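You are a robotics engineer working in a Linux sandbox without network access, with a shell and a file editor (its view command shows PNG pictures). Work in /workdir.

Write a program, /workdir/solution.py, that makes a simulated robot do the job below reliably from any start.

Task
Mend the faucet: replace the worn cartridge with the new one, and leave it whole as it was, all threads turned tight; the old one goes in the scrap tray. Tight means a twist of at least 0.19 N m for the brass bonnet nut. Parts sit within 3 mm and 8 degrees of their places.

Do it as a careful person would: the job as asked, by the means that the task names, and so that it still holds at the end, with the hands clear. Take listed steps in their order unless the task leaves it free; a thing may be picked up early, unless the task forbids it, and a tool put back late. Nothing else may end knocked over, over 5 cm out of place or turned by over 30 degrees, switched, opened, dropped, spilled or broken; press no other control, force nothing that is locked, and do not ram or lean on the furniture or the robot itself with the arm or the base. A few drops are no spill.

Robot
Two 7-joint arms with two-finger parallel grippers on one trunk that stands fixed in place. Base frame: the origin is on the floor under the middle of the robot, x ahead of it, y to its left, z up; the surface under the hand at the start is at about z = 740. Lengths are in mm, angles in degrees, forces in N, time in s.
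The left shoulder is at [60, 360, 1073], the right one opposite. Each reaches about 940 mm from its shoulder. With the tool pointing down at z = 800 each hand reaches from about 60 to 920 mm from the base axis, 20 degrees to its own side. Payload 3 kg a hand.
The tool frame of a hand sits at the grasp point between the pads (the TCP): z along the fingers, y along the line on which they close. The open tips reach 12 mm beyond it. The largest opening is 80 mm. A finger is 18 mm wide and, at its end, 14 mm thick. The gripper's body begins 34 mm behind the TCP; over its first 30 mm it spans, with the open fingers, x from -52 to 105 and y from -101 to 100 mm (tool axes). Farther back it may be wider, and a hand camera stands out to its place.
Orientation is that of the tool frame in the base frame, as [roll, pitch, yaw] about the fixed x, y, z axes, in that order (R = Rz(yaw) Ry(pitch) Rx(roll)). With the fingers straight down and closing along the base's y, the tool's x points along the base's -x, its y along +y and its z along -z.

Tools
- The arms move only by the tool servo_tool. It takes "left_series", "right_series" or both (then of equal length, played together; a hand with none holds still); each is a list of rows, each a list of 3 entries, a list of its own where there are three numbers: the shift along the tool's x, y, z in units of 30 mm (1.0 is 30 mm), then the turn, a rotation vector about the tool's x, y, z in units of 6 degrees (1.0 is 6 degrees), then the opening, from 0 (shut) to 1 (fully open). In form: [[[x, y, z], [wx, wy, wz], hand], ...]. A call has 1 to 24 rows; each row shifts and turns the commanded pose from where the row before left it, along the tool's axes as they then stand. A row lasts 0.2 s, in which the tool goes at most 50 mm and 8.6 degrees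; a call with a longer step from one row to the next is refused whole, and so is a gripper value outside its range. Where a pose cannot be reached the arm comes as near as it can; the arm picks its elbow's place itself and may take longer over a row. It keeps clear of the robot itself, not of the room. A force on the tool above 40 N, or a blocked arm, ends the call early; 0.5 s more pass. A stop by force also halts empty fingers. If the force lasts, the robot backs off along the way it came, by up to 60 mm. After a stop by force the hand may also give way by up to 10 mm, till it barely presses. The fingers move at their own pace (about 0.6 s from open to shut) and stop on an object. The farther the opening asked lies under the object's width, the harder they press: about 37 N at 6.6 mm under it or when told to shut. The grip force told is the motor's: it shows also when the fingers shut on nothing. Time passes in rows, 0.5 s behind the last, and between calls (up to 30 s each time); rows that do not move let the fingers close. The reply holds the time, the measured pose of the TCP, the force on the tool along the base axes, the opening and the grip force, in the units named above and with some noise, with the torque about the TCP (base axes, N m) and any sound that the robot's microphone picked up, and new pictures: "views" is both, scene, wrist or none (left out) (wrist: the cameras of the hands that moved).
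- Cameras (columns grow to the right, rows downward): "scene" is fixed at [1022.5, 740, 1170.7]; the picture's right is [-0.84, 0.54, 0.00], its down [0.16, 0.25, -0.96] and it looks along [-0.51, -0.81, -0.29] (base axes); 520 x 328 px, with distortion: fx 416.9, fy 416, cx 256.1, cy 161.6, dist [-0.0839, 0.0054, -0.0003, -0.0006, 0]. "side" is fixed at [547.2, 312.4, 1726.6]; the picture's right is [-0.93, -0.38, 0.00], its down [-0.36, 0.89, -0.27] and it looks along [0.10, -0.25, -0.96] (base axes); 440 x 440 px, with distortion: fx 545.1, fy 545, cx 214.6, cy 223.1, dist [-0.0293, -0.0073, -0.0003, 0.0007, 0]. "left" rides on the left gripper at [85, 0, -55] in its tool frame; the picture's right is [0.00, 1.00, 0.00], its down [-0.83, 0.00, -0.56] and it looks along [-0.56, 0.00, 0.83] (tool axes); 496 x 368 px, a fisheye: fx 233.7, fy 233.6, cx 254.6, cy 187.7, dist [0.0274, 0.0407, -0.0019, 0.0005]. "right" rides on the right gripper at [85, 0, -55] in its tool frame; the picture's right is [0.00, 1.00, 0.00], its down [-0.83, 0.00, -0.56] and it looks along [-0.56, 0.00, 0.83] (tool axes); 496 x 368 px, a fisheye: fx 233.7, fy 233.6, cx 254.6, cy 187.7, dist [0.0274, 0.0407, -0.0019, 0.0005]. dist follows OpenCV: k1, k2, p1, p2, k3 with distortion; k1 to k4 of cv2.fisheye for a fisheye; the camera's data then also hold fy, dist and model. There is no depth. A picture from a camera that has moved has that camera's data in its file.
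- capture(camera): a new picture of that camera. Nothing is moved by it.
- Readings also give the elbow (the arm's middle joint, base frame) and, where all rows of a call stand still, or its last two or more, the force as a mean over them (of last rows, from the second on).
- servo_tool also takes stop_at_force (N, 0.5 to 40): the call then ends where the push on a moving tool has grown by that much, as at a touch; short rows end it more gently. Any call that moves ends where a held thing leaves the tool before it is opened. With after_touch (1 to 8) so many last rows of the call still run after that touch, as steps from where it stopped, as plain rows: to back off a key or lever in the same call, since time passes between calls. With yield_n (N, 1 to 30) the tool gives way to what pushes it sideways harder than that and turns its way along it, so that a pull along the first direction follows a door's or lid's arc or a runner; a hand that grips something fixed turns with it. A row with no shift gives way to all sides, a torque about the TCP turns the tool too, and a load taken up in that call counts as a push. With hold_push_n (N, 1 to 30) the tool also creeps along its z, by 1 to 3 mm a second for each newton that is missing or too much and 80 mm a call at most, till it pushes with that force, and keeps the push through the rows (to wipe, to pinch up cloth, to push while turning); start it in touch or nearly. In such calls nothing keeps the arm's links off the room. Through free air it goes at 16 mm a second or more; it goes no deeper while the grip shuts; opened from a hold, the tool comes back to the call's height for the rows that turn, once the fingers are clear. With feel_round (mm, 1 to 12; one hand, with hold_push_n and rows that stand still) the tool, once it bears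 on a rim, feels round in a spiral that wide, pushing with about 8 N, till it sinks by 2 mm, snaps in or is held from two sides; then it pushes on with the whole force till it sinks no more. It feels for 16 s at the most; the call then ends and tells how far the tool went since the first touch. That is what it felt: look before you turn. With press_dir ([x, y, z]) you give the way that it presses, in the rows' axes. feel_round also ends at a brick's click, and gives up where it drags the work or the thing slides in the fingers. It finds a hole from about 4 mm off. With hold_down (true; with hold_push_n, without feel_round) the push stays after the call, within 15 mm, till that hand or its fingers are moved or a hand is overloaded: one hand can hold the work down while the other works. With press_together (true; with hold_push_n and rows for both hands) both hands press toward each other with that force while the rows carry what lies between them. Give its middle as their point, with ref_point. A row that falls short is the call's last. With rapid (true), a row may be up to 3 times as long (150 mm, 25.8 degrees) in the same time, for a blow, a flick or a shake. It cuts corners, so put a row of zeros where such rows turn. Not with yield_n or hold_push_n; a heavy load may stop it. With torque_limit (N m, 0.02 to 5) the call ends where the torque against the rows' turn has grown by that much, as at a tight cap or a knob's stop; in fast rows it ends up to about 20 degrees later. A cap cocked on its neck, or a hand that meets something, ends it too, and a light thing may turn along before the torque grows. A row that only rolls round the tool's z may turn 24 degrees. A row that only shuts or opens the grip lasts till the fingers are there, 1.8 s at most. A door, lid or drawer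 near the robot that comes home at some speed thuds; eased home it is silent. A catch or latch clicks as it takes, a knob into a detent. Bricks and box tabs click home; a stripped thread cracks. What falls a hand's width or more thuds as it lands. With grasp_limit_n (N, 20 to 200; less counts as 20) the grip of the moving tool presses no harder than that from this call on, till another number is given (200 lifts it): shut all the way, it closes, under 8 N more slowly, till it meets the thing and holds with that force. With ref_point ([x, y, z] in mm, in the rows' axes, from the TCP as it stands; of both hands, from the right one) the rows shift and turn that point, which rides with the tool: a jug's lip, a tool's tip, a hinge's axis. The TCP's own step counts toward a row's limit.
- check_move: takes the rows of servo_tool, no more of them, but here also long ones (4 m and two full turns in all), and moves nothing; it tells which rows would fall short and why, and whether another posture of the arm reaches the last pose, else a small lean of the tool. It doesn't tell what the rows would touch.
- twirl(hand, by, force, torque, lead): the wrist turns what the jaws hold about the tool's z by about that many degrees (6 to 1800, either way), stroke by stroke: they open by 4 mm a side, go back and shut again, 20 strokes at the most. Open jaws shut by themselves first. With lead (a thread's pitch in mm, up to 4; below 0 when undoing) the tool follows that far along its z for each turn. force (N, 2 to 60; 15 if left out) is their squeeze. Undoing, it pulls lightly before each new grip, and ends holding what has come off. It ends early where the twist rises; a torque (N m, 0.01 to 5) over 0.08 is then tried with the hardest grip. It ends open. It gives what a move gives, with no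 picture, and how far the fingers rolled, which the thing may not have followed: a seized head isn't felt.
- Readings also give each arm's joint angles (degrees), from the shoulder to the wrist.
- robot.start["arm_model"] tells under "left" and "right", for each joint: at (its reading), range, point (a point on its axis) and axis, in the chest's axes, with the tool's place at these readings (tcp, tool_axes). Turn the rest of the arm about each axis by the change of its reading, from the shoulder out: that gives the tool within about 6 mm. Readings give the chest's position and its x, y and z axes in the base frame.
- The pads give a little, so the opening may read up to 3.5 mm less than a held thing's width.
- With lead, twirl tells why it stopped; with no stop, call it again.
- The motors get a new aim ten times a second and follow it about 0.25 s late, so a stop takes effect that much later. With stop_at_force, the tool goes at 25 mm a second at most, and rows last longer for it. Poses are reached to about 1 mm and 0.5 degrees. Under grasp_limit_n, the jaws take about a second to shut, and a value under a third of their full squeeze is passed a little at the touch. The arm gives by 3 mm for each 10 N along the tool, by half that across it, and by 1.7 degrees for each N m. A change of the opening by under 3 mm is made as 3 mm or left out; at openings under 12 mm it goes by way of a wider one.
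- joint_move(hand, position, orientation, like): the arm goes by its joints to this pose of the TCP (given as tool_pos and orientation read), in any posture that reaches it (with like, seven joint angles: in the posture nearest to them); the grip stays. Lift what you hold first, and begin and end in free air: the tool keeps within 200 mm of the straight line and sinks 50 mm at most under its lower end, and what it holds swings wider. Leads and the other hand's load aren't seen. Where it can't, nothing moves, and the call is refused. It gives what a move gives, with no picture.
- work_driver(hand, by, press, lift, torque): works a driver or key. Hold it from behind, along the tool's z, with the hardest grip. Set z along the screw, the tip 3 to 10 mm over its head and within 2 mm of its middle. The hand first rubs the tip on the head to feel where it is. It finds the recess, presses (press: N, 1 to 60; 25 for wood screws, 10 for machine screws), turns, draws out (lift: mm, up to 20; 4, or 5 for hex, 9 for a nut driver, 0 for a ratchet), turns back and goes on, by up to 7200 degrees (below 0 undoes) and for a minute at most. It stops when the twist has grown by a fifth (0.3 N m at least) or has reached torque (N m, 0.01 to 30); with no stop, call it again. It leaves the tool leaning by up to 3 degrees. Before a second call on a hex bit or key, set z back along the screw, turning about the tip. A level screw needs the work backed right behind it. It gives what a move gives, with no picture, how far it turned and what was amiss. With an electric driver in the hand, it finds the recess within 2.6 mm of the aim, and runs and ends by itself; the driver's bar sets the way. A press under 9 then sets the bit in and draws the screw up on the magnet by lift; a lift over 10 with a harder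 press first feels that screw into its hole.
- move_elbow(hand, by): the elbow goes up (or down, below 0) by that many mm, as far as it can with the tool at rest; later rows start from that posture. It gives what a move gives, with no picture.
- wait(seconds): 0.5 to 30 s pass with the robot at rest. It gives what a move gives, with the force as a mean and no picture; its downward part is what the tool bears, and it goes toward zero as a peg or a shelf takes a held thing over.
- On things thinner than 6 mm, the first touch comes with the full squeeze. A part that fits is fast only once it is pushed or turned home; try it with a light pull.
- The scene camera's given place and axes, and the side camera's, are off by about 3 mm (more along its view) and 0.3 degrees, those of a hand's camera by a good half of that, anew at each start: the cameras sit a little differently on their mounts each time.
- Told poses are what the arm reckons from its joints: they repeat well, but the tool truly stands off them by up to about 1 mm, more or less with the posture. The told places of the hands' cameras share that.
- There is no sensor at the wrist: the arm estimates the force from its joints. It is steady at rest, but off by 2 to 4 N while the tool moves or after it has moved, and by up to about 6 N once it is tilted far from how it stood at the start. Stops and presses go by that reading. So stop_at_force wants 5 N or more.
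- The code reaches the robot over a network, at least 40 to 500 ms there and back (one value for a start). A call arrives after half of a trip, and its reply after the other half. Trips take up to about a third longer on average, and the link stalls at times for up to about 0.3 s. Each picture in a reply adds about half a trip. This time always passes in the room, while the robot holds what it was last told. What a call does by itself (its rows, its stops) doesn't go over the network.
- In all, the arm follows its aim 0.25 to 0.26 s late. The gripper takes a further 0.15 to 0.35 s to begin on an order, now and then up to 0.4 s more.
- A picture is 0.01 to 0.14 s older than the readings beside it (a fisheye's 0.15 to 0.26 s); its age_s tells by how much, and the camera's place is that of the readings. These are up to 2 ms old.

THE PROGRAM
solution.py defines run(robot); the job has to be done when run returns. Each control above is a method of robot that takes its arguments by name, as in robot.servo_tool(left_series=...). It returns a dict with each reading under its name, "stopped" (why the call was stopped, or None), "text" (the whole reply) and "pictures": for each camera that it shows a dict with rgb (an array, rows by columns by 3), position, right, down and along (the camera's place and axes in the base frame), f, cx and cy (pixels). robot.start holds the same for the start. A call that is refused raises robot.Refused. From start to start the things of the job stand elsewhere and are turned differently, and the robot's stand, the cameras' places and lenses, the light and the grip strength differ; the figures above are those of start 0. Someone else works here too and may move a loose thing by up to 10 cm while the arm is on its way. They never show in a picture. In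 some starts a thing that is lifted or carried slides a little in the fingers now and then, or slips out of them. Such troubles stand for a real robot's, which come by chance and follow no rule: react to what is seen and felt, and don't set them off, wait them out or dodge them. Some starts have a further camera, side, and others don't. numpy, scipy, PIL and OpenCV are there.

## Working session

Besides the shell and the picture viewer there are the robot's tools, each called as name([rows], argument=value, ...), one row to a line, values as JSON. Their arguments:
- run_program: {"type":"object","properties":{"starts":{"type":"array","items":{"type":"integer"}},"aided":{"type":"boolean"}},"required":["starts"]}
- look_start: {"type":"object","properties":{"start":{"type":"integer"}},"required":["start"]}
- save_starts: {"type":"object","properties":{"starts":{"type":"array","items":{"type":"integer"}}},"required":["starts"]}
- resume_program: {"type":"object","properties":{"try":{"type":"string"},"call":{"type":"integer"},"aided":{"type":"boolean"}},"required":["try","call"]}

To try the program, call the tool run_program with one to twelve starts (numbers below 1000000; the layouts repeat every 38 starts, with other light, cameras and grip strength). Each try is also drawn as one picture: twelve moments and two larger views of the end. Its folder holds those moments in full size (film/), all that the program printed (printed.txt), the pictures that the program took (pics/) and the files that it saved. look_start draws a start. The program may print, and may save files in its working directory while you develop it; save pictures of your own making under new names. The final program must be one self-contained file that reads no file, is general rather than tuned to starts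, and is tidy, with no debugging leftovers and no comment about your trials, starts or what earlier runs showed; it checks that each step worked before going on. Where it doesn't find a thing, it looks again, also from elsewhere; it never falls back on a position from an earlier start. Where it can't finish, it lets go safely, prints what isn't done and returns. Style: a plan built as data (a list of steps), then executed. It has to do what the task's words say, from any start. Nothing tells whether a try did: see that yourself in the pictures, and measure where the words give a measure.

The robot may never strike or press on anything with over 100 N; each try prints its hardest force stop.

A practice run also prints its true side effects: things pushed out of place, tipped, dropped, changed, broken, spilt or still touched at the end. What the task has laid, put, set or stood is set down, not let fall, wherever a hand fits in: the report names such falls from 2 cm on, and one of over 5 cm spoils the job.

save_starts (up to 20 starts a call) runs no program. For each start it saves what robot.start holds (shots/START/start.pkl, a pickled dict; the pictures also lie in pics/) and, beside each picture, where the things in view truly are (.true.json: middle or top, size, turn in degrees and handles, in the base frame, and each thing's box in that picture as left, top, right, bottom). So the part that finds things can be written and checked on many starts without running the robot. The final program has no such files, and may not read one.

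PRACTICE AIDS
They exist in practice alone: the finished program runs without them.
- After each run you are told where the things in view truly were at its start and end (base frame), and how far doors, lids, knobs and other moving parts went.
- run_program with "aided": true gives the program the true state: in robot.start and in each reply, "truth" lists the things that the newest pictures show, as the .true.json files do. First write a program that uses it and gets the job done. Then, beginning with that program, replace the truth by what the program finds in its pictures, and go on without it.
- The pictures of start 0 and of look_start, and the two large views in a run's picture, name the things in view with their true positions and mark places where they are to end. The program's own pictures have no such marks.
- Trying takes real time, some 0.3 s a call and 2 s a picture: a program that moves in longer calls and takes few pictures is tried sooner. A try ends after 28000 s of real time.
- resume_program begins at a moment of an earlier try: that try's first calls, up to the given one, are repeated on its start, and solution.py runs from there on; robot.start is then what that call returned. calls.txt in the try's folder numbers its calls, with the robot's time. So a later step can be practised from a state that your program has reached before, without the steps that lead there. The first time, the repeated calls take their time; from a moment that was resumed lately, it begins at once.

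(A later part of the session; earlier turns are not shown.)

```bash
cd /workdir; cat > tools_dump.py <<'E'
import json,glob,pickle,os
for s in range(40):
    if not os.path.exists(f'shots/{s}'): continue
    d=pickle.load(open(f'shots/{s}/start.pkl','rb'))
    th={}
    for f in glob.glob(f'shots/{s}/pics/*.true.json'):
        for t in json.load(open(f))['things']:
            if 'centre' in t: th[t['name']]=t
    print(s,list(d['pictures']),d['left_tool_pos'],d['right_tool_pos'])
    for n,t in th.items():
        print('    ',n,t['centre'],t['size'],t['yaw'],t['tilt'],t['foot_top_z'])
E
python3 tools_dump.py; python3 -c "
import pickle
d=pickle.load(open('shots/0/start.pkl','rb'))
for k,v in d.items():
    if k!='pictures': print(k,':',v)
print({k:(v if k!='rgb' else v.shape) for k,v in d['pictures']['left'].items()})
"
```

```text
0 ['scene', 'right', 'left', 'side'] [483.4, 204.1, 1040.5] [636.0, -248.4, 1094.3]
     new cartridge [454.0, -26.0, 777.0] [35.0, 38.0, 74.0] 97.0 0 [740.0, 814.0]
     faucet lever [644.0, -35.0, 879.0] [115.0, 45.0, 40.0] -135.0 4 [855.0, 903.0]
     chrome dome [619.0, -60.0, 834.0] [55.0, 55.0, 48.0] -135.0 0 [810.0, 858.0]
     scrap tray [601.0, 104.0, 752.0] [110.0, 85.0, 25.0] -153.0 0 [740.0, 765.0]
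     faucet leaflet [849.0, -96.0, 873.0] [420.0, 193.0, 265.0] -134.0 0 [740.0, 1005.0]
     blue liner tile [745.0, 250.0, 748.0] [100.0, 16.0, 16.0] -45.0 0 [740.0, 756.0]
     green tile [764.0, 320.0, 745.0] [48.0, 48.0, 10.0] -135.0 0 [740.0, 750.0]
1 ['scene', 'right', 'left', 'side'] [562.6, 150.4, 1075.5] [591.6, -318.2, 1045.0]
     new cartridge [675.0, -82.0, 777.0] [35.0, 38.0, 74.0] 163.0 0 [740.0, 814.0]
     faucet lever [780.0, -70.0, 879.0] [115.0, 45.0, 40.0] -90.0 4 [855.0, 903.0]
     chrome dome [780.0, -105.0, 834.0] [55.0, 55.0, 48.0] -90.0 0 [810.0, 858.0]
     blue liner tile [785.0, 204.0, 748.0] [100.0, 16.0, 16.0] 0.0 0 [740.0, 756.0]
     green tile [614.0, 346.0, 745.0] [48.0, 48.0, 10.0] -90.0 0 [740.0, 750.0]
     patterned tile [693.0, 346.0, 745.0] [48.0, 48.0, 10.0] -90.0 0 [740.0, 750.0]
     scrap tray [734.0, 60.0, 752.0] [110.0, 85.0, 25.0] -58.0 0 [740.0, 765.0]
     long white tile [798.0, 346.0, 745.0] [100.0, 48.0, 10.0] 0.0 0 [740.0, 750.0]
2 ['scene', 'right', 'left', 'side'] [641.5, 259.0, 1063.6] [514.1, -215.3, 1122.3]
     new cartridge [619.0, -100.0, 777.0] [35.0, 38.0, 74.0] -120.0 0 [740.0, 814.0]
     faucet lever [679.0, 71.0, 879.0] [115.0, 45.0, 40.0] -135.0 4 [855.0, 903.0]
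     chrome dome [654.0, 46.0, 834.0] [55.0, 55.0, 48.0] -135.0 0 [810.0, 858.0]
     scrap tray [669.0, 176.0, 752.0] [110.0, 85.0, 25.0] 16.0 0 [740.0, 765.0]
     blue liner tile [876.0, 261.0, 748.0] [100.0, 16.0, 16.0] -45.0 0 [740.0, 756.0]
     green tile [856.0, 482.0, 745.0] [48.0, 48.0, 10.0] -135.0 0 [740.0, 750.0]
     patterned tile [856.0, 371.0, 745.0] [48.0, 48.0, 10.0] 45.0 0 [740.0, 750.0]
     long white tile [930.0, 296.0, 745.0] [100.0, 48.0, 10.0] -45.0 0 [740.0, 750.0]
3 ['scene', 'right', 'left', 'side'] [607.2, 255.1, 1047.4] [489.5, -187.7, 1078.7]
     new cartridge [597.0, -114.0, 777.0] [35.0, 38.0, 74.0] -143.0 0 [740.0, 814.0]
     faucet lever [644.0, 36.0, 879.0] [115.0, 45.0, 40.0] -135.0 4 [855.0, 903.0]
     chrome dome [619.0, 11.0, 834.0] [55.0, 55.0, 48.0] -135.0 0 [810.0, 858.0]
     scrap tray [670.0, 180.0, 752.0] [110.0, 85.0, 25.0] -136.0 0 [740.0, 765.0]
     blue liner tile [841.0, 226.0, 748.0] [100.0, 16.0, 16.0] -45.0 0 [740.0, 756.0]
     green tile [820.0, 447.0, 745.0] [48.0, 48.0, 10.0] -135.0 0 [740.0, 750.0]
     patterned tile [876.0, 391.0, 745.0] [48.0, 48.0, 10.0] -135.0 0 [740.0, 750.0]
     long white tile [894.0, 261.0, 745.0] [100.0, 48.0, 10.0] -45.0 0 [740.0, 750.0]
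     faucet leaflet [861.0, -160.0, 873.0] [420.0, 193.0, 265.0] -144.0 0 [740.0, 1005.0]
4 ['scene', 'right', 'left', 'side'] [676.7, 165.3, 1073.3] [593.5, -338.7, 1108.2]
     new cartridge [738.0, 56.0, 777.0] [35.0, 38.0, 74.0] 92.0 0 [740.0, 814.0]
     faucet lever [780.0, -70.0, 879.0] [115.0, 45.0, 40.0] -90.0 4 [855.0, 903.0]
     chrome dome [780.0, -105.0, 834.0] [55.0, 55.0, 48.0] -90.0 0 [810.0, 858.0]
     blue liner tile [785.0, 204.0, 748.0] [100.0, 16.0, 16.0] 0.0 0 [740.0, 756.0]
     patterned tile [693.0, 346.0, 745.0] [48.0, 48.0, 10.0] -90.0 0 [740.0, 750.0]
     green tile [614.0, 346.0, 745.0] [48.0, 48.0, 10.0] -90.0 0 [740.0, 750.0]
     long white tile [798.0, 346.0, 745.0] [100.0, 48.0, 10.0] 0.0 0 [740.0, 750.0]
     scrap tray [635.0, -78.0, 752.0] [110.0, 85.0, 25.0] -85.0 0 [740.0, 765.0]
5 ['scene', 'right', 'left', 'side'] [518.5, 212.2, 1077.7] [588.4, -241.9, 1092.4]
     new cartridge [437.0, 3.0, 777.0] [35.0, 38.0, 74.0] 56.0 0 [740.0, 814.0]
     faucet lever [644.0, -35.0, 879.0] [115.0, 45.0, 40.0] -135.0 4 [855.0, 903.0]
     chrome dome [619.0, -60.0, 834.0] [55.0, 55.0, 48.0] -135.0 0 [810.0, 858.0]
     scrap tray [661.0, 122.0, 752.0] [110.0, 85.0, 25.0] -168.0 0 [740.0, 765.0]
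     blue liner tile [745.0, 250.0, 748.0] [100.0, 16.0, 16.0] -45.0 0 [740.0, 756.0]
     faucet leaflet [912.0, -207.0, 873.0] [420.0, 193.0, 265.0] -124.0 0 [740.0, 1005.0]
     green tile [764.0, 320.0, 745.0] [48.0, 48.0, 10.0] -135.0 0 [740.0, 750.0]
6 ['scene', 'right', 'left', 'side'] [571.9, 156.4, 1059.9] [592.9, -244.5, 1120.3]
     new cartridge [476.0, 3.0, 777.0] [35.0, 38.0, 74.0] 50.0 0 [740.0, 814.0]
     faucet lever [644.0, -35.0, 879.0] [115.0, 45.0, 40.0] -135.0 4 [855.0, 903.0]
     chrome dome [619.0, -60.0, 834.0] [55.0, 55.0, 48.0] -135.0 0 [810.0, 858.0]
     scrap tray [560.0, 105.0, 752.0] [110.0, 85.0, 25.0] -141.0 0 [740.0, 765.0]
     blue liner tile [841.0, 155.0, 748.0] [100.0, 16.0, 16.0] -45.0 0 [740.0, 756.0]
     green tile [764.0, 320.0, 745.0] [48.0, 48.0, 10.0] -135.0 0 [740.0, 750.0]
     faucet leaflet [866.0, -166.0, 873.0] [420.0, 193.0, 265.0] -120.0 0 [740.0, 1005.0]
     patterned tile [820.0, 264.0, 745.0] [48.0, 48.0, 10.0] 45.0 0 [740.0, 750.0]
7 ['scene', 'right', 'left', 'side'] [333.6, -34.4, 1127.4] [368.8, -424.5, 1133.6]
     new cartridge [392.0, -486.0, 777.0] [35.0, 38.0, 74.0] -120.0 0 [740.0, 814.0]
     faucet lever [531.0, -530.0, 879.0] [115.0, 45.0, 40.0] -180.0 4 [855.0, 903.0]
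     chrome dome [495.0, -530.0, 834.0] [55.0, 55.0, 48.0] -180.0 0 [810.0, 858.0]
     scrap tray [568.0, -404.0, 752.0] [110.0, 85.0, 25.0] -152.0 0 [740.0, 765.0]
8 ['scene', 'right', 'left', 'side'] [585.3, 180.4, 1057.8] [460.9, -369.1, 1038.8]
     new cartridge [572.0, -262.0, 777.0] [35.0, 38.0, 74.0] -135.0 0 [740.0, 814.0]
     faucet lever [714.0, -106.0, 879.0] [115.0, 45.0, 40.0] -135.0 4 [855.0, 903.0]
     chrome dome [689.0, -131.0, 834.0] [55.0, 55.0, 48.0] -135.0 0 [810.0, 858.0]
     scrap tray [624.0, -35.0, 752.0] [110.0, 85.0, 25.0] -106.0 0 [740.0, 765.0]
     blue liner tile [816.0, 180.0, 748.0] [100.0, 16.0, 16.0] -45.0 0 [740.0, 756.0]
     green tile [835.0, 250.0, 745.0] [48.0, 48.0, 10.0] -135.0 0 [740.0, 750.0]
     patterned tile [891.0, 194.0, 745.0] [48.0, 48.0, 10.0] 45.0 0 [740.0, 750.0]
9 ['scene', 'right', 'left', 'side'] [552.9, 254.3, 1063.6] [587.7, -337.4, 1090.3]
     new cartridge [510.0, -20.0, 777.0] [35.0, 38.0, 74.0] -27.0 0 [740.0, 814.0]
     faucet lever [644.0, -35.0, 879.0] [115.0, 45.0, 40.0] -135.0 4 [855.0, 903.0]
     chrome dome [619.0, -60.0, 834.0] [55.0, 55.0, 48.0] -135.0 0 [810.0, 858.0]
     blue liner tile [841.0, 155.0, 748.0] [100.0, 16.0, 16.0] -45.0 0 [740.0, 756.0]
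     scrap tray [717.0, 122.0, 752.0] [110.0, 85.0, 25.0] -132.0 0 [740.0, 765.0]
     green tile [820.0, 376.0, 745.0] [48.0, 48.0, 10.0] -135.0 0 [740.0, 750.0]
     patterned tile [820.0, 264.0, 745.0] [48.0, 48.0, 10.0] 45.0 0 [740.0, 750.0]
10 ['scene', 'right', 'left', 'side'] [512.2, 140.5, 1140.1] [520.1, -251.7, 1073.6]
     new cartridge [544.0, -137.0, 777.0] [35.0, 38.0, 74.0] 86.0 0 [740.0, 814.0]
     faucet lever [679.0, -70.0, 879.0] [115.0, 45.0, 40.0] -135.0 4 [855.0, 903.0]
     chrome dome [654.0, -95.0, 834.0] [55.0, 55.0, 48.0] -135.0 0 [810.0, 858.0]
11 ['scene', 'right', 'left', 'side'] [647.1, 238.7, 1143.9] [527.2, -353.8, 1040.3]
     new cartridge [466.0, 35.0, 777.0] [35.0, 38.0, 74.0] 142.0 0 [740.0, 814.0]
     faucet lever [530.0, -80.0, 879.0] [115.0, 45.0, 40.0] -180.0 4 [855.0, 903.0]
     chrome dome [495.0, -80.0, 834.0] [55.0, 55.0, 48.0] -180.0 0 [810.0, 858.0]
     faucet leaflet [665.0, -285.0, 873.0] [420.0, 193.0, 265.0] 179.0 0 [740.0, 1005.0]
     cover plate [786.0, -629.0, 863.0] [70.0, 114.0, 6.0] 89.0 0 [860.0, 866.0]
12 ['scene', 'right', 'left', 'side'] [478.1, 82.3, 1066.4] [441.5, -287.8, 1133.2]
     new cartridge [597.0, -69.0, 777.0] [35.0, 38.0, 74.0] 156.0 0 [740.0, 814.0]
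     faucet lever [714.0, -106.0, 879.0] [115.0, 45.0, 40.0] -135.0 4 [855.0, 903.0]
     chrome dome [689.0, -131.0, 834.0] [55.0, 55.0, 48.0] -135.0 0 [810.0, 858.0]
     scrap tray [700.0, 50.0, 752.0] [110.0, 85.0, 25.0] -131.0 0 [740.0, 765.0]
13 ['scene', 'right', 'left', 'side'] [575.3, 189.1, 1099.4] [440.3, -297.6, 1098.7]
     new cartridge [767.0, -163.0, 777.0] [35.0, 38.0, 74.0] 99.0 0 [740.0, 814.0]
     faucet lever [714.0, -106.0, 879.0] [115.0, 45.0, 40.0] -135.0 4 [855.0, 903.0]
     chrome dome [689.0, -131.0, 834.0] [55.0, 55.0, 48.0] -135.0 0 [810.0, 858.0]
     scrap tray [776.0, 81.0, 752.0] [110.0, 85.0, 25.0] -142.0 0 [740.0, 765.0]
     blue liner tile [816.0, 180.0, 748.0] [100.0, 16.0, 16.0] -45.0 0 [740.0, 756.0]
     green tile [835.0, 250.0, 745.0] [48.0, 48.0, 10.0] -135.0 0 [740.0, 750.0]
14 ['scene', 'right', 'left', 'side'] [644.2, 184.5, 1092.3] [594.2, -308.4, 1122.3]
     new cartridge [561.0, -7.0, 777.0] [35.0, 38.0, 74.0] -37.0 0 [740.0, 814.0]
     faucet lever [644.0, -35.0, 879.0] [115.0, 45.0, 40.0] -135.0 4 [855.0, 903.0]
     chrome dome [619.0, -60.0, 834.0] [55.0, 55.0, 48.0] -135.0 0 [810.0, 858.0]
     scrap tray [610.0, 114.0, 752.0] [110.0, 85.0, 25.0] -136.0 0 [740.0, 765.0]
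     blue liner tile [841.0, 155.0, 748.0] [100.0, 16.0, 16.0] -45.0 0 [740.0, 756.0]
     green tile [820.0, 376.0, 745.0] [48.0, 48.0, 10.0] -135.0 0 [740.0, 750.0]
     patterned tile [876.0, 320.0, 745.0] [48.0, 48.0, 10.0] -135.0 0 [740.0, 750.0]
     faucet leaflet [819.0, -142.0, 873.0] [420.0, 193.0, 265.0] -126.0 0 [740.0, 1005.0]
     long white tile [894.0, 190.0, 745.0] [100.0, 48.0, 10.0] -45.0 0 [740.0, 750.0]
15 ['scene', 'right', 'left', 'side'] [597.3, 148.9, 1122.4] [484.6, -283.0, 1055.6]
     new cartridge [775.0, -217.0, 777.0] [35.0, 38.0, 74.0] -51.0 0 [740.0, 814.0]
     faucet lever [714.0, -106.0, 879.0] [115.0, 45.0, 40.0] -135.0 4 [855.0, 903.0]
     chrome dome [689.0, -131.0, 834.0] [55.0, 55.0, 48.0] -135.0 0 [810.0, 858.0]
     scrap tray [795.0, 61.0, 752.0] [110.0, 85.0, 25.0] -103.0 0 [740.0, 765.0]
     blue liner tile [816.0, 180.0, 748.0] [100.0, 16.0, 16.0] -45.0 0 [740.0, 756.0]
16 ['scene', 'right', 'left', 'side'] [551.5, 175.0, 1042.9] [614.9, -253.2, 1064.5]
     new cartridge [490.0, -99.0, 777.0] [35.0, 38.0, 74.0] 22.0 0 [740.0, 814.0]
     faucet lever [608.0, 0.0, 879.0] [115.0, 45.0, 40.0] -135.0 4 [855.0, 903.0]
     chrome dome [583.0, -25.0, 834.0] [55.0, 55.0, 48.0] -135.0 0 [810.0, 858.0]
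     blue liner tile [805.0, 190.0, 748.0] [100.0, 16.0, 16.0] -45.0 0 [740.0, 756.0]
     scrap tray [418.0, -14.0, 752.0] [110.0, 85.0, 25.0] 85.0 0 [740.0, 765.0]
     green tile [785.0, 412.0, 745.0] [48.0, 48.0, 10.0] -135.0 0 [740.0, 750.0]
     faucet leaflet [907.0, -129.0, 873.0] [420.0, 193.0, 265.0] -149.0 0 [740.0, 1005.0]
     patterned tile [785.0, 300.0, 745.0] [48.0, 48.0, 10.0] 45.0 0 [740.0, 750.0]
     long white tile [859.0, 226.0, 745.0] [100.0, 48.0, 10.0] -45.0 0 [740.0, 750.0]
17 ['scene', 'right', 'left', 'side'] [528.3, 278.1, 1065.5] [615.1, -305.9, 1106.9]
     new cartridge [690.0, -110.0, 777.0] [35.0, 38.0, 74.0] -105.0 0 [740.0, 814.0]
     faucet lever [780.0, 30.0, 879.0] [115.0, 45.0, 40.0] -90.0 4 [855.0, 903.0]
     chrome dome [780.0, -5.0, 834.0] [55.0, 55.0, 48.0] -90.0 0 [810.0, 858.0]
     blue liner tile [785.0, 304.0, 748.0] [100.0, 16.0, 16.0] 0.0 0 [740.0, 756.0]
     green tile [614.0, 446.0, 745.0] [48.0, 48.0, 10.0] -90.0 0 [740.0, 750.0]
     patterned tile [693.0, 446.0, 745.0] [48.0, 48.0, 10.0] -90.0 0 [740.0, 750.0]
     scrap tray [664.0, 90.0, 752.0] [110.0, 85.0, 25.0] -74.0 0 [740.0, 765.0]
     long white tile [798.0, 367.0, 745.0] [100.0, 48.0, 10.0] 0.0 0 [740.0, 750.0]
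18 ['scene', 'right', 'left', 'side'] [634.9, 248.6, 1058.2] [508.3, -208.1, 1144.7]
     new cartridge [469.0, 5.0, 777.0] [35.0, 38.0, 74.0] 62.0 0 [740.0, 814.0]
     faucet lever [714.0, 36.0, 879.0] [115.0, 45.0, 40.0] -135.0 4 [855.0, 903.0]
     chrome dome [689.0, 11.0, 834.0] [55.0, 55.0, 48.0] -135.0 0 [810.0, 858.0]
     scrap tray [701.0, 250.0, 752.0] [110.0, 85.0, 25.0] -129.0 0 [740.0, 765.0]
     blue liner tile [911.0, 226.0, 748.0] [100.0, 16.0, 16.0] -45.0 0 [740.0, 756.0]
     green tile [835.0, 391.0, 745.0] [48.0, 48.0, 10.0] -135.0 0 [740.0, 750.0]
     patterned tile [891.0, 335.0, 745.0] [48.0, 48.0, 10.0] 45.0 0 [740.0, 750.0]
19 ['scene', 'right', 'left', 'side'] [559.0, 230.9, 1071.9] [488.0, -212.6, 1068.1]
     new cartridge [766.0, 123.0, 777.0] [35.0, 38.0, 74.0] 154.0 0 [740.0, 814.0]
     faucet lever [644.0, 36.0, 879.0] [115.0, 45.0, 40.0] -135.0 4 [855.0, 903.0]
     chrome dome [619.0, 11.0, 834.0] [55.0, 55.0, 48.0] -135.0 0 [810.0, 858.0]
     scrap tray [650.0, 183.0, 752.0] [110.0, 85.0, 25.0] -142.0 0 [740.0, 765.0]
     blue liner tile [841.0, 226.0, 748.0] [100.0, 16.0, 16.0] -45.0 0 [740.0, 756.0]
     green tile [764.0, 391.0, 745.0] [48.0, 48.0, 10.0] -135.0 0 [740.0, 750.0]
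     patterned tile [820.0, 335.0, 745.0] [48.0, 48.0, 10.0] 45.0 0 [740.0, 750.0]
     faucet leaflet [845.0, -126.0, 873.0] [420.0, 193.0, 265.0] -129.0 0 [740.0, 1005.0]
20 ['scene', 'right', 'left', 'side'] [597.3, 168.1, 1088.6] [487.8, -205.8, 1144.2]
     new cartridge [750.0, 11.0, 777.0] [35.0, 38.0, 74.0] 42.0 0 [740.0, 814.0]
     faucet lever [780.0, -70.0, 879.0] [115.0, 45.0, 40.0] -90.0 4 [855.0, 903.0]
     chrome dome [780.0, -105.0, 834.0] [55.0, 55.0, 48.0] -90.0 0 [810.0, 858.0]
     blue liner tile [785.0, 204.0, 748.0] [100.0, 16.0, 16.0] 0.0 0 [740.0, 756.0]
     green tile [614.0, 346.0, 745.0] [48.0, 48.0, 10.0] -90.0 0 [740.0, 750.0]
     patterned tile [693.0, 346.0, 745.0] [48.0, 48.0, 10.0] -90.0 0 [740.0, 750.0]
     scrap tray [638.0, 17.0, 752.0] [110.0, 85.0, 25.0] -55.0 0 [740.0, 765.0]
     long white tile [798.0, 346.0, 745.0] [100.0, 48.0, 10.0] 0.0 0 [740.0, 750.0]
21 ['scene', 'right', 'left', 'side'] [658.0, 130.0, 1045.6] [466.2, -295.6, 1074.4]
     new cartridge [525.0, -183.0, 777.0] [35.0, 38.0, 74.0] -38.0 0 [740.0, 814.0]
     faucet lever [714.0, -106.0, 879.0] [115.0, 45.0, 40.0] -135.0 4 [855.0, 903.0]
     chrome dome [689.0, -131.0, 834.0] [55.0, 55.0, 48.0] -135.0 0 [810.0, 858.0]
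     scrap tray [665.0, 14.0, 752.0] [110.0, 85.0, 25.0] -141.0 0 [740.0, 765.0]
     blue liner tile [911.0, 84.0, 748.0] [100.0, 16.0, 16.0] -45.0 0 [740.0, 756.0]
     green tile [891.0, 305.0, 745.0] [48.0, 48.0, 10.0] -135.0 0 [740.0, 750.0]
     patterned tile [947.0, 250.0, 745.0] [48.0, 48.0, 10.0] -135.0 0 [740.0, 750.0]
     long white tile [965.0, 119.0, 745.0] [100.0, 48.0, 10.0] -45.0 0 [740.0, 750.0]
22 ['scene', 'right', 'left', 'side'] [477.8, 254.4, 1102.3] [489.4, -232.2, 1045.5]
     new cartridge [455.0, -47.0, 777.0] [35.0, 38.0, 74.0] 11.0 0 [740.0, 814.0]
     faucet lever [608.0, 0.0, 879.0] [115.0, 45.0, 40.0] -135.0 4 [855.0, 903.0]
     chrome dome [583.0, -25.0, 834.0] [55.0, 55.0, 48.0] -135.0 0 [810.0, 858.0]
     scrap tray [631.0, 186.0, 752.0] [110.0, 85.0, 25.0] -118.0 0 [740.0, 765.0]
     blue liner tile [710.0, 286.0, 748.0] [100.0, 16.0, 16.0] -45.0 0 [740.0, 756.0]
     green tile [729.0, 356.0, 745.0] [48.0, 48.0, 10.0] -135.0 0 [740.0, 750.0]
23 ['scene', 'right', 'left', 'side'] [522.3, 226.4, 1120.7] [527.7, -165.9, 1049.8]
     new cartridge [481.0, 37.0, 777.0] [35.0, 38.0, 74.0] -24.0 0 [740.0, 814.0]
     faucet lever [644.0, 36.0, 879.0] [115.0, 45.0, 40.0] -135.0 4 [855.0, 903.0]
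     chrome dome [619.0, 11.0, 834.0] [55.0, 55.0, 48.0] -135.0 0 [810.0, 858.0]
     scrap tray [601.0, 212.0, 752.0] [110.0, 85.0, 25.0] -127.0 0 [740.0, 765.0]
     faucet leaflet [850.0, -73.0, 873.0] [420.0, 193.0, 265.0] -129.0 0 [740.0, 1005.0]
     blue liner tile [745.0, 321.0, 748.0] [100.0, 16.0, 16.0] -45.0 0 [740.0, 756.0]
24 ['scene', 'right', 'left', 'side'] [471.9, 239.7, 1120.3] [583.4, -241.4, 1088.7]
     new cartridge [627.0, -86.0, 777.0] [35.0, 38.0, 74.0] 8.0 0 [740.0, 814.0]
     faucet lever [644.0, 36.0, 879.0] [115.0, 45.0, 40.0] -135.0 4 [855.0, 903.0]
     chrome dome [619.0, 11.0, 834.0] [55.0, 55.0, 48.0] -135.0 0 [810.0, 858.0]
     scrap tray [582.0, 153.0, 752.0] [110.0, 85.0, 25.0] -112.0 0 [740.0, 765.0]
25 ['scene', 'right', 'left', 'side'] [584.2, 279.3, 1086.7] [603.8, -186.5, 1092.7]
     new cartridge [515.0, 96.0, 777.0] [35.0, 38.0, 74.0] 173.0 0 [740.0, 814.0]
     faucet lever [608.0, 0.0, 879.0] [115.0, 45.0, 40.0] -135.0 4 [855.0, 903.0]
     chrome dome [583.0, -25.0, 834.0] [55.0, 55.0, 48.0] -135.0 0 [810.0, 858.0]
     faucet leaflet [823.0, -156.0, 873.0] [420.0, 193.0, 265.0] -140.0 0 [740.0, 1005.0]
     blue liner tile [805.0, 190.0, 748.0] [100.0, 16.0, 16.0] -45.0 0 [740.0, 756.0]
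     green tile [785.0, 412.0, 745.0] [48.0, 48.0, 10.0] -135.0 0 [740.0, 750.0]
     scrap tray [657.0, 119.0, 752.0] [110.0, 85.0, 25.0] -99.0 0 [740.0, 765.0]
     patterned tile [841.0, 356.0, 745.0] [48.0, 48.0, 10.0] -135.0 0 [740.0, 750.0]
     long white tile [859.0, 226.0, 745.0] [100.0, 48.0, 10.0] -45.0 0 [740.0, 750.0]
26 ['scene', 'right', 'left', 'side'] [523.0, 260.2, 1099.8] [552.7, -247.4, 1116.0]
     new cartridge [614.0, -111.0, 777.0] [35.0, 38.0, 74.0] 94.0 0 [740.0, 814.0]
     faucet lever [644.0, 36.0, 879.0] [115.0, 45.0, 40.0] -135.0 4 [855.0, 903.0]
     chrome dome [619.0, 11.0, 834.0] [55.0, 55.0, 48.0] -135.0 0 [810.0, 858.0]
     scrap tray [683.0, 177.0, 752.0] [110.0, 85.0, 25.0] -163.0 0 [740.0, 765.0]
     blue liner tile [745.0, 321.0, 748.0] [100.0, 16.0, 16.0] -45.0 0 [740.0, 756.0]
     green tile [764.0, 391.0, 745.0] [48.0, 48.0, 10.0] -135.0 0 [740.0, 750.0]
27 ['scene', 'right', 'left', 'side'] [565.8, 227.5, 1088.3] [498.6, -293.2, 1128.0]
     new cartridge [654.0, -226.0, 777.0] [35.0, 38.0, 74.0] 28.0 0 [740.0, 814.0]
     faucet lever [714.0, -35.0, 879.0] [115.0, 45.0, 40.0] -135.0 4 [855.0, 903.0]
     chrome dome [689.0, -60.0, 834.0] [55.0, 55.0, 48.0] -135.0 0 [810.0, 858.0]
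     scrap tray [644.0, 58.0, 752.0] [110.0, 85.0, 25.0] -149.0 0 [740.0, 765.0]
     blue liner tile [816.0, 250.0, 748.0] [100.0, 16.0, 16.0] -45.0 0 [740.0, 756.0]
     green tile [835.0, 320.0, 745.0] [48.0, 48.0, 10.0] -135.0 0 [740.0, 750.0]
28 ['scene', 'right', 'left', 'side'] [607.8, 281.6, 1108.1] [574.5, -253.0, 1066.4]
     new cartridge [553.0, -105.0, 777.0] [35.0, 38.0, 74.0] 48.0 0 [740.0, 814.0]
     faucet lever [714.0, -35.0, 879.0] [115.0, 45.0, 40.0] -135.0 4 [855.0, 903.0]
     chrome dome [689.0, -60.0, 834.0] [55.0, 55.0, 48.0] -135.0 0 [810.0, 858.0]
     blue liner tile [816.0, 250.0, 748.0] [100.0, 16.0, 16.0] -45.0 0 [740.0, 756.0]
     scrap tray [786.0, 134.0, 752.0] [110.0, 85.0, 25.0] -154.0 0 [740.0, 765.0]
     green tile [835.0, 320.0, 745.0] [48.0, 48.0, 10.0] -135.0 0 [740.0, 750.0]
29 ['scene', 'right', 'left', 'side'] [627.3, 204.8, 1135.9] [606.7, -271.3, 1108.2]
     new cartridge [551.0, 30.0, 777.0] [35.0, 38.0, 74.0] 151.0 0 [740.0, 814.0]
     faucet lever [679.0, -70.0, 879.0] [115.0, 45.0, 40.0] -135.0 4 [855.0, 903.0]
     chrome dome [654.0, -95.0, 834.0] [55.0, 55.0, 48.0] -135.0 0 [810.0, 858.0]
     faucet leaflet [903.0, -206.0, 873.0] [420.0, 193.0, 265.0] -150.0 0 [740.0, 1005.0]
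     blue liner tile [781.0, 215.0, 748.0] [100.0, 16.0, 16.0] -45.0 0 [740.0, 756.0]
     scrap tray [695.0, 69.0, 752.0] [110.0, 85.0, 25.0] -163.0 0 [740.0, 765.0]
     green tile [800.0, 285.0, 745.0] [48.0, 48.0, 10.0] -135.0 0 [740.0, 750.0]
30 ['scene', 'right', 'left', 'side'] [531.5, 126.4, 1113.7] [603.4, -279.9, 1059.8]
     new cartridge [547.0, -119.0, 777.0] [35.0, 38.0, 74.0] 130.0 0 [740.0, 814.0]
     faucet lever [644.0, -35.0, 879.0] [115.0, 45.0, 40.0] -135.0 4 [855.0, 903.0]
     chrome dome [619.0, -60.0, 834.0] [55.0, 55.0, 48.0] -135.0 0 [810.0, 858.0]
     faucet leaflet [805.0, -169.0, 873.0] [420.0, 193.0, 265.0] -132.0 0 [740.0, 1005.0]
     scrap tray [656.0, 81.0, 752.0] [110.0, 85.0, 25.0] -110.0 0 [740.0, 765.0]
     blue liner tile [745.0, 250.0, 748.0] [100.0, 16.0, 16.0] -45.0 0 [740.0, 756.0]
31 ['scene', 'right', 'left', 'side'] [499.4, 127.6, 1039.8] [542.5, -324.5, 1044.7]
     new cartridge [683.0, 71.0, 777.0] [35.0, 38.0, 74.0] 124.0 0 [740.0, 814.0]
     faucet lever [679.0, -70.0, 879.0] [115.0, 45.0, 40.0] -135.0 4 [855.0, 903.0]
     chrome dome [654.0, -95.0, 834.0] [55.0, 55.0, 48.0] -135.0 0 [810.0, 858.0]
     blue liner tile [781.0, 215.0, 748.0] [100.0, 16.0, 16.0] -45.0 0 [740.0, 756.0]
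     scrap tray [798.0, 58.0, 752.0] [110.0, 85.0, 25.0] -146.0 0 [740.0, 765.0]
     green tile [800.0, 285.0, 745.0] [48.0, 48.0, 10.0] -135.0 0 [740.0, 750.0]
32 ['scene', 'right', 'left', 'side'] [500.4, 122.5, 1050.6] [525.6, -363.2, 1127.7]
     new cartridge [567.0, -198.0, 777.0] [35.0, 38.0, 74.0] -175.0 0 [740.0, 814.0]
     faucet lever [679.0, -70.0, 879.0] [115.0, 45.0, 40.0] -135.0 4 [855.0, 903.0]
     chrome dome [654.0, -95.0, 834.0] [55.0, 55.0, 48.0] -135.0 0 [810.0, 858.0]
     scrap tray [638.0, 77.0, 752.0] [110.0, 85.0, 25.0] -153.0 0 [740.0, 765.0]
     blue liner tile [781.0, 215.0, 748.0] [100.0, 16.0, 16.0] -45.0 0 [740.0, 756.0]
33 ['scene', 'right', 'left', 'side'] [615.7, 211.9, 1146.5] [481.0, -204.6, 1046.2]
     new cartridge [663.0, 117.0, 777.0] [35.0, 38.0, 74.0] -134.0 0 [740.0, 814.0]
     faucet lever [644.0, -35.0, 879.0] [115.0, 45.0, 40.0] -135.0 4 [855.0, 903.0]
     chrome dome [619.0, -60.0, 834.0] [55.0, 55.0, 48.0] -135.0 0 [810.0, 858.0]
     scrap tray [525.0, 69.0, 752.0] [110.0, 85.0, 25.0] -130.0 0 [740.0, 765.0]
     blue liner tile [745.0, 250.0, 748.0] [100.0, 16.0, 16.0] -45.0 0 [740.0, 756.0]
     green tile [764.0, 320.0, 745.0] [48.0, 48.0, 10.0] -135.0 0 [740.0, 750.0]
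34 ['scene', 'right', 'left', 'side'] [615.3, 169.6, 1084.9] [492.3, -233.0, 1056.4]
     new cartridge [531.0, -91.0, 777.0] [35.0, 38.0, 74.0] 21.0 0 [740.0, 814.0]
     faucet lever [714.0, -106.0, 879.0] [115.0, 45.0, 40.0] -135.0 4 [855.0, 903.0]
     chrome dome [689.0, -131.0, 834.0] [55.0, 55.0, 48.0] -135.0 0 [810.0, 858.0]
     scrap tray [688.0, 74.0, 752.0] [110.0, 85.0, 25.0] -142.0 0 [740.0, 765.0]
     blue liner tile [816.0, 180.0, 748.0] [100.0, 16.0, 16.0] -45.0 0 [740.0, 756.0]
     green tile [835.0, 250.0, 745.0] [48.0, 48.0, 10.0] -135.0 0 [740.0, 750.0]
     patterned tile [891.0, 194.0, 745.0] [48.0, 48.0, 10.0] 45.0 0 [740.0, 750.0]
35 ['scene', 'right', 'left', 'side'] [539.3, 130.2, 1114.8] [526.7, -295.2, 1073.0]
     new cartridge [589.0, -109.0, 777.0] [35.0, 38.0, 74.0] 14.0 0 [740.0, 814.0]
     faucet lever [714.0, -106.0, 879.0] [115.0, 45.0, 40.0] -135.0 4 [855.0, 903.0]
     chrome dome [689.0, -131.0, 834.0] [55.0, 55.0, 48.0] -135.0 0 [810.0, 858.0]
     scrap tray [702.0, 52.0, 752.0] [110.0, 85.0, 25.0] -159.0 0 [740.0, 765.0]
36 ['scene', 'right', 'left', 'side'] [603.2, 136.3, 1043.9] [579.8, -386.8, 1046.0]
     new cartridge [611.0, -190.0, 777.0] [35.0, 38.0, 74.0] 151.0 0 [740.0, 814.0]
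     faucet lever [679.0, -70.0, 879.0] [115.0, 45.0, 40.0] -135.0 4 [855.0, 903.0]
     chrome dome [654.0, -95.0, 834.0] [55.0, 55.0, 48.0] -135.0 0 [810.0, 858.0]
     scrap tray [573.0, 11.0, 752.0] [110.0, 85.0, 25.0] 163.0 0 [740.0, 765.0]
     blue liner tile [876.0, 119.0, 748.0] [100.0, 16.0, 16.0] -45.0 0 [740.0, 756.0]
     green tile [856.0, 341.0, 745.0] [48.0, 48.0, 10.0] -135.0 0 [740.0, 750.0]
     patterned tile [856.0, 229.0, 745.0] [48.0, 48.0, 10.0] 45.0 0 [740.0, 750.0]
     faucet leaflet [907.0, -200.0, 873.0] [420.0, 193.0, 265.0] -151.0 0 [740.0, 1005.0]
     long white tile [930.0, 155.0, 745.0] [100.0, 48.0, 10.0] -45.0 0 [740.0, 750.0]
37 ['scene', 'right', 'left', 'side'] [523.5, 144.7, 1117.4] [521.2, -204.4, 1057.2]
     new cartridge [537.0, -32.0, 777.0] [35.0, 38.0, 74.0] -64.0 0 [740.0, 814.0]
     faucet lever [644.0, -35.0, 879.0] [115.0, 45.0, 40.0] -135.0 4 [855.0, 903.0]
     chrome dome [619.0, -60.0, 834.0] [55.0, 55.0, 48.0] -135.0 0 [810.0, 858.0]
     scrap tray [615.0, 92.0, 752.0] [110.0, 85.0, 25.0] -165.0 0 [740.0, 765.0]
     blue liner tile [745.0, 250.0, 748.0] [100.0, 16.0, 16.0] -45.0 0 [740.0, 756.0]
38 ['scene', 'right', 'left', 'side'] [504.0, 211.2, 1118.7] [465.6, -219.8, 1107.4]
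     new cartridge [454.0, -26.0, 777.0] [35.0, 38.0, 74.0] 97.0 0 [740.0, 814.0]
     faucet lever [644.0, -35.0, 879.0] [115.0, 45.0, 40.0] -135.0 4 [855.0, 903.0]
     chrome dome [619.0, -60.0, 834.0] [55.0, 55.0, 48.0] -135.0 0 [810.0, 858.0]
     scrap tray [601.0, 104.0, 752.0] [110.0, 85.0, 25.0] -153.0 0 [740.0, 765.0]
     blue liner tile [745.0, 250.0, 748.0] [100.0, 16.0, 16.0] -45.0 0 [740.0, 756.0]
39 ['scene', 'right', 'left', 'side'] [604.3, 211.6, 1140.5] [505.6, -254.1, 1067.8]
     new cartridge [675.0, -82.0, 777.0] [35.0, 38.0, 74.0] 163.0 0 [740.0, 814.0]
     faucet lever [780.0, -70.0, 879.0] [115.0, 45.0, 40.0] -90.0 4 [855.0, 903.0]
     chrome dome [780.0, -105.0, 834.0] [55.0, 55.0, 48.0] -90.0 0 [810.0, 858.0]
     blue liner tile [785.0, 204.0, 748.0] [100.0, 16.0, 16.0] 0.0 0 [740.0, 756.0]
     green tile [614.0, 346.0, 745.0] [48.0, 48.0, 10.0] -90.0 0 [740.0, 750.0]
     patterned tile [693.0, 346.0, 745.0] [48.0, 48.0, 10.0] -90.0 0 [740.0, 750.0]
     scrap tray [734.0, 60.0, 752.0] [110.0, 85.0, 25.0] -58.0 0 [740.0, 765.0]
     long white tile [798.0, 267.0, 745.0] [100.0, 48.0, 10.0] 0.0 0 [740.0, 750.0]
stopped : None
text : time_s: 0.0
left_tool_pos: [483.4, 204.1, 1040.5]
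left_orientation: [180.0, -0.1, 180.0]
left_wrist_force: [-0.1, 0.0, 0.0]
left_torque: [0.0, -0.02, 0.01]
left_finger_gap: 80.0
left_grip_force: 0.0
left_joint angles: [13.1, -14.5, 6.9, 139.3, 2.1, 55.2, 18.6]
left_elbow: [58.0, 350.0, 1398.9]
right_tool_pos: [636.0, -248.4, 1094.3]
right_orientation: [180.0, 0.0, -180.0]
right_wrist_force: [0.0, 0.0, 0.0]
right_torque: [0.0, 0.0, 0.0]
right_finger_gap: 80.0
right_grip_force: 0.1
right_joint angles: [6.1, 5.8, 5.1, 107.8, -0.5, 66.5, 11.3]
right_elbow: [172.1, -341.2, 1379.1]
chest position: [0.0, -0.0, 1073.0]
chest axes: [[1.0, 0.0, 0.0], [0.0, 1.0, 0.0], [0.0, 0.0, 1.0]]
time_s : 0.0
left_tool_pos : [483.4, 204.1, 1040.5]
left_orientation : [180.0, -0.1, 180.0]
left_wrist_force : [-0.1, 0.0, 0.0]
left_torque : [0.0, -0.02, 0.01]
left_finger_gap : 80.0
left_grip_force : 0.0
left_joint angles : [13.1, -14.5, 6.9, 139.3, 2.1, 55.2, 18.6]
left_elbow : [58.0, 350.0, 1398.9]
right_tool_pos : [636.0, -248.4, 1094.3]
right_orientation : [180.0, 0.0, -180.0]
right_wrist_force : [0.0, 0.0, 0.0]
right_torque : [0.0, 0.0, 0.0]
right_finger_gap : 80.0
right_grip_force : 0.1
right_joint angles : [6.1, 5.8, 5.1, 107.8, -0.5, 66.5, 11.3]
right_elbow : [172.1, -341.2, 1379.1]
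chest position : [0.0, -0.0, 1073.0]
chest axes : [[1.0, 0.0, 0.0], [0.0, 1.0, 0.0], [0.0, 0.0, 1.0]]
arm_model : {'left': {'at': [13.11, -14.54, 6.88, 139.3, 2.1, 55.25, 18.59], 'range': [[-164.0, 164.0], [-99.0, 99.0], [-164.0, 164.0], [6.0, 174.0], [-164.0, 164.0], [-33.0, 179.0], [-209.0, 119.0]], 'point': [[60.0, 360.0, 0.0], [60.0, 360.0, 0.0], [-17.3, 378.0, 305.9], [57.7, 350.4, 326.4], [400.1, 232.1, 174.7], [400.1, 232.1, 174.7], [483.4, 204.2, 67.5]], 'axis': [[0.0, 0.0, -1.0], [0.2268, 0.974, 0.0], [0.2445, -0.0569, -0.968], [0.3381, 0.9406, 0.0301], [-0.778, 0.2614, 0.5714], [0.3185, 0.9479, 0.0001], [0.0016, -0.0006, 1.0]], 'slides': [False, False, False, False, False, False, False], 'tcp': [483.2, 204.2, -32.5], 'tool_axes': [[-1.0, -0.0002, 0.0016], [-0.0002, 1.0, 0.0006], [-0.0016, 0.0006, -1.0]]}, 'right': {'at': [6.08, 5.8, 5.06, 107.79, -0.51, 66.46, 11.34], 'range': [[-164.0, 164.0], [-99.0, 99.0], [-164.0, 164.0], [6.0, 174.0], [-164.0, 164.0], [-33.0, 179.0], [-209.0, 119.0]], 'point': [[60.0, -360.0, 0.0], [60.0, -360.0, 0.0], [91.8, -356.6, 314.4], [172.3, -340.7, 306.1], [549.9, -265.9, 228.1], [549.9, -265.9, 228.1], [636.1, -248.5, 121.1]], 'axis': [[0.0, 0.0, 1.0], [-0.1059, 0.9944, 0.0], [0.1006, 0.0107, 0.9949], [-0.1927, 0.9812, 0.0089], [0.8987, 0.1801, -0.3998], [-0.1962, 0.9806, 0.0007], [-0.0007, 0.0006, -1.0]], 'slides': [False, False, False, False, False, False, False], 'tcp': [636.1, -248.5, 21.1], 'tool_axes': [[-1.0, 0.0005, 0.0007], [0.0005, 1.0, 0.0006], [-0.0007, 0.0006, -1.0]]}}
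{'position': array([ 398.3,  203.9, 1095.7]), 'right': array([-1.e-04,  1.e+00, -5.e-04]), 'down': array([8.277e-01, 4.000e-04, 5.611e-01]), 'along': array([ 5.611e-01, -4.000e-04, -8.277e-01]), 'f': 233.7, 'cx': 254.6, 'cy': 187.7, 'fy': 233.6, 'dist': array([ 0.0274,  0.0407, -0.0019,  0.0005]), 'model': 'fisheye', 'age_s': 0.189, 'rgb': (368, 496, 3)}
```

```bash
cd /workdir; mkdir -p view; cat > mont.py <<'E'
import sys,cv2,numpy as np
def mont(ims,cols,out,labels=None,scale=1):
    ims=[cv2.resize(i,None,fx=scale,fy=scale,interpolation=cv2.INTER_CUBIC if scale>1 else cv2.INTER_AREA) if scale!=1 else i for i in ims]
    h=max(i.shape[0] for i in ims); w=max(i.shape[1] for i in ims)
    rows=(len(ims)+cols-1)//cols
    M=np.zeros((rows*h,cols*w,3),np.uint8)
    for k,i in enumerate(ims):
        r,c=divmod(k,cols)
        M[r*h:r*h+i.shape[0],c*w:c*w+i.shape[1]]=i
        if labels: cv2.putText(M,str(labels[k]),(c*w+4,r*h+16),0,0.55,(0,255,255),2)
    cv2.imwrite(out,M)
if __name__=='__main__':
    out,cols,scale=sys.argv[1],int(sys.argv[2]),float(sys.argv[3])
    fs=sys.argv[4:]
    mont([cv2.imread(f) for f in fs],cols,out,[f.replace('shots/','').replace('/pics/','/')[-24:] for f in fs],scale)
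E
python3 - <<'E'
import pickle,cv2
from mont import mont
d=pickle.load(open('shots/0/start.pkl','rb'))
im=d['pictures']['side']['rgb'][:,:,::-1]
cv2.imwrite('view/a.png',cv2.resize(im[0:230,0:340],None,fx=4,fy=4,interpolation=cv2.INTER_CUBIC))
for cam in ['side','scene']:
  mont([pickle.load(open(f'shots/{s}/start.pkl','rb'))['pictures'][cam]['rgb'][:,:,::-1] for s in range(12)],4,f'view/{cam}.png',list(range(12)))
E
```

```text
(no output)
```

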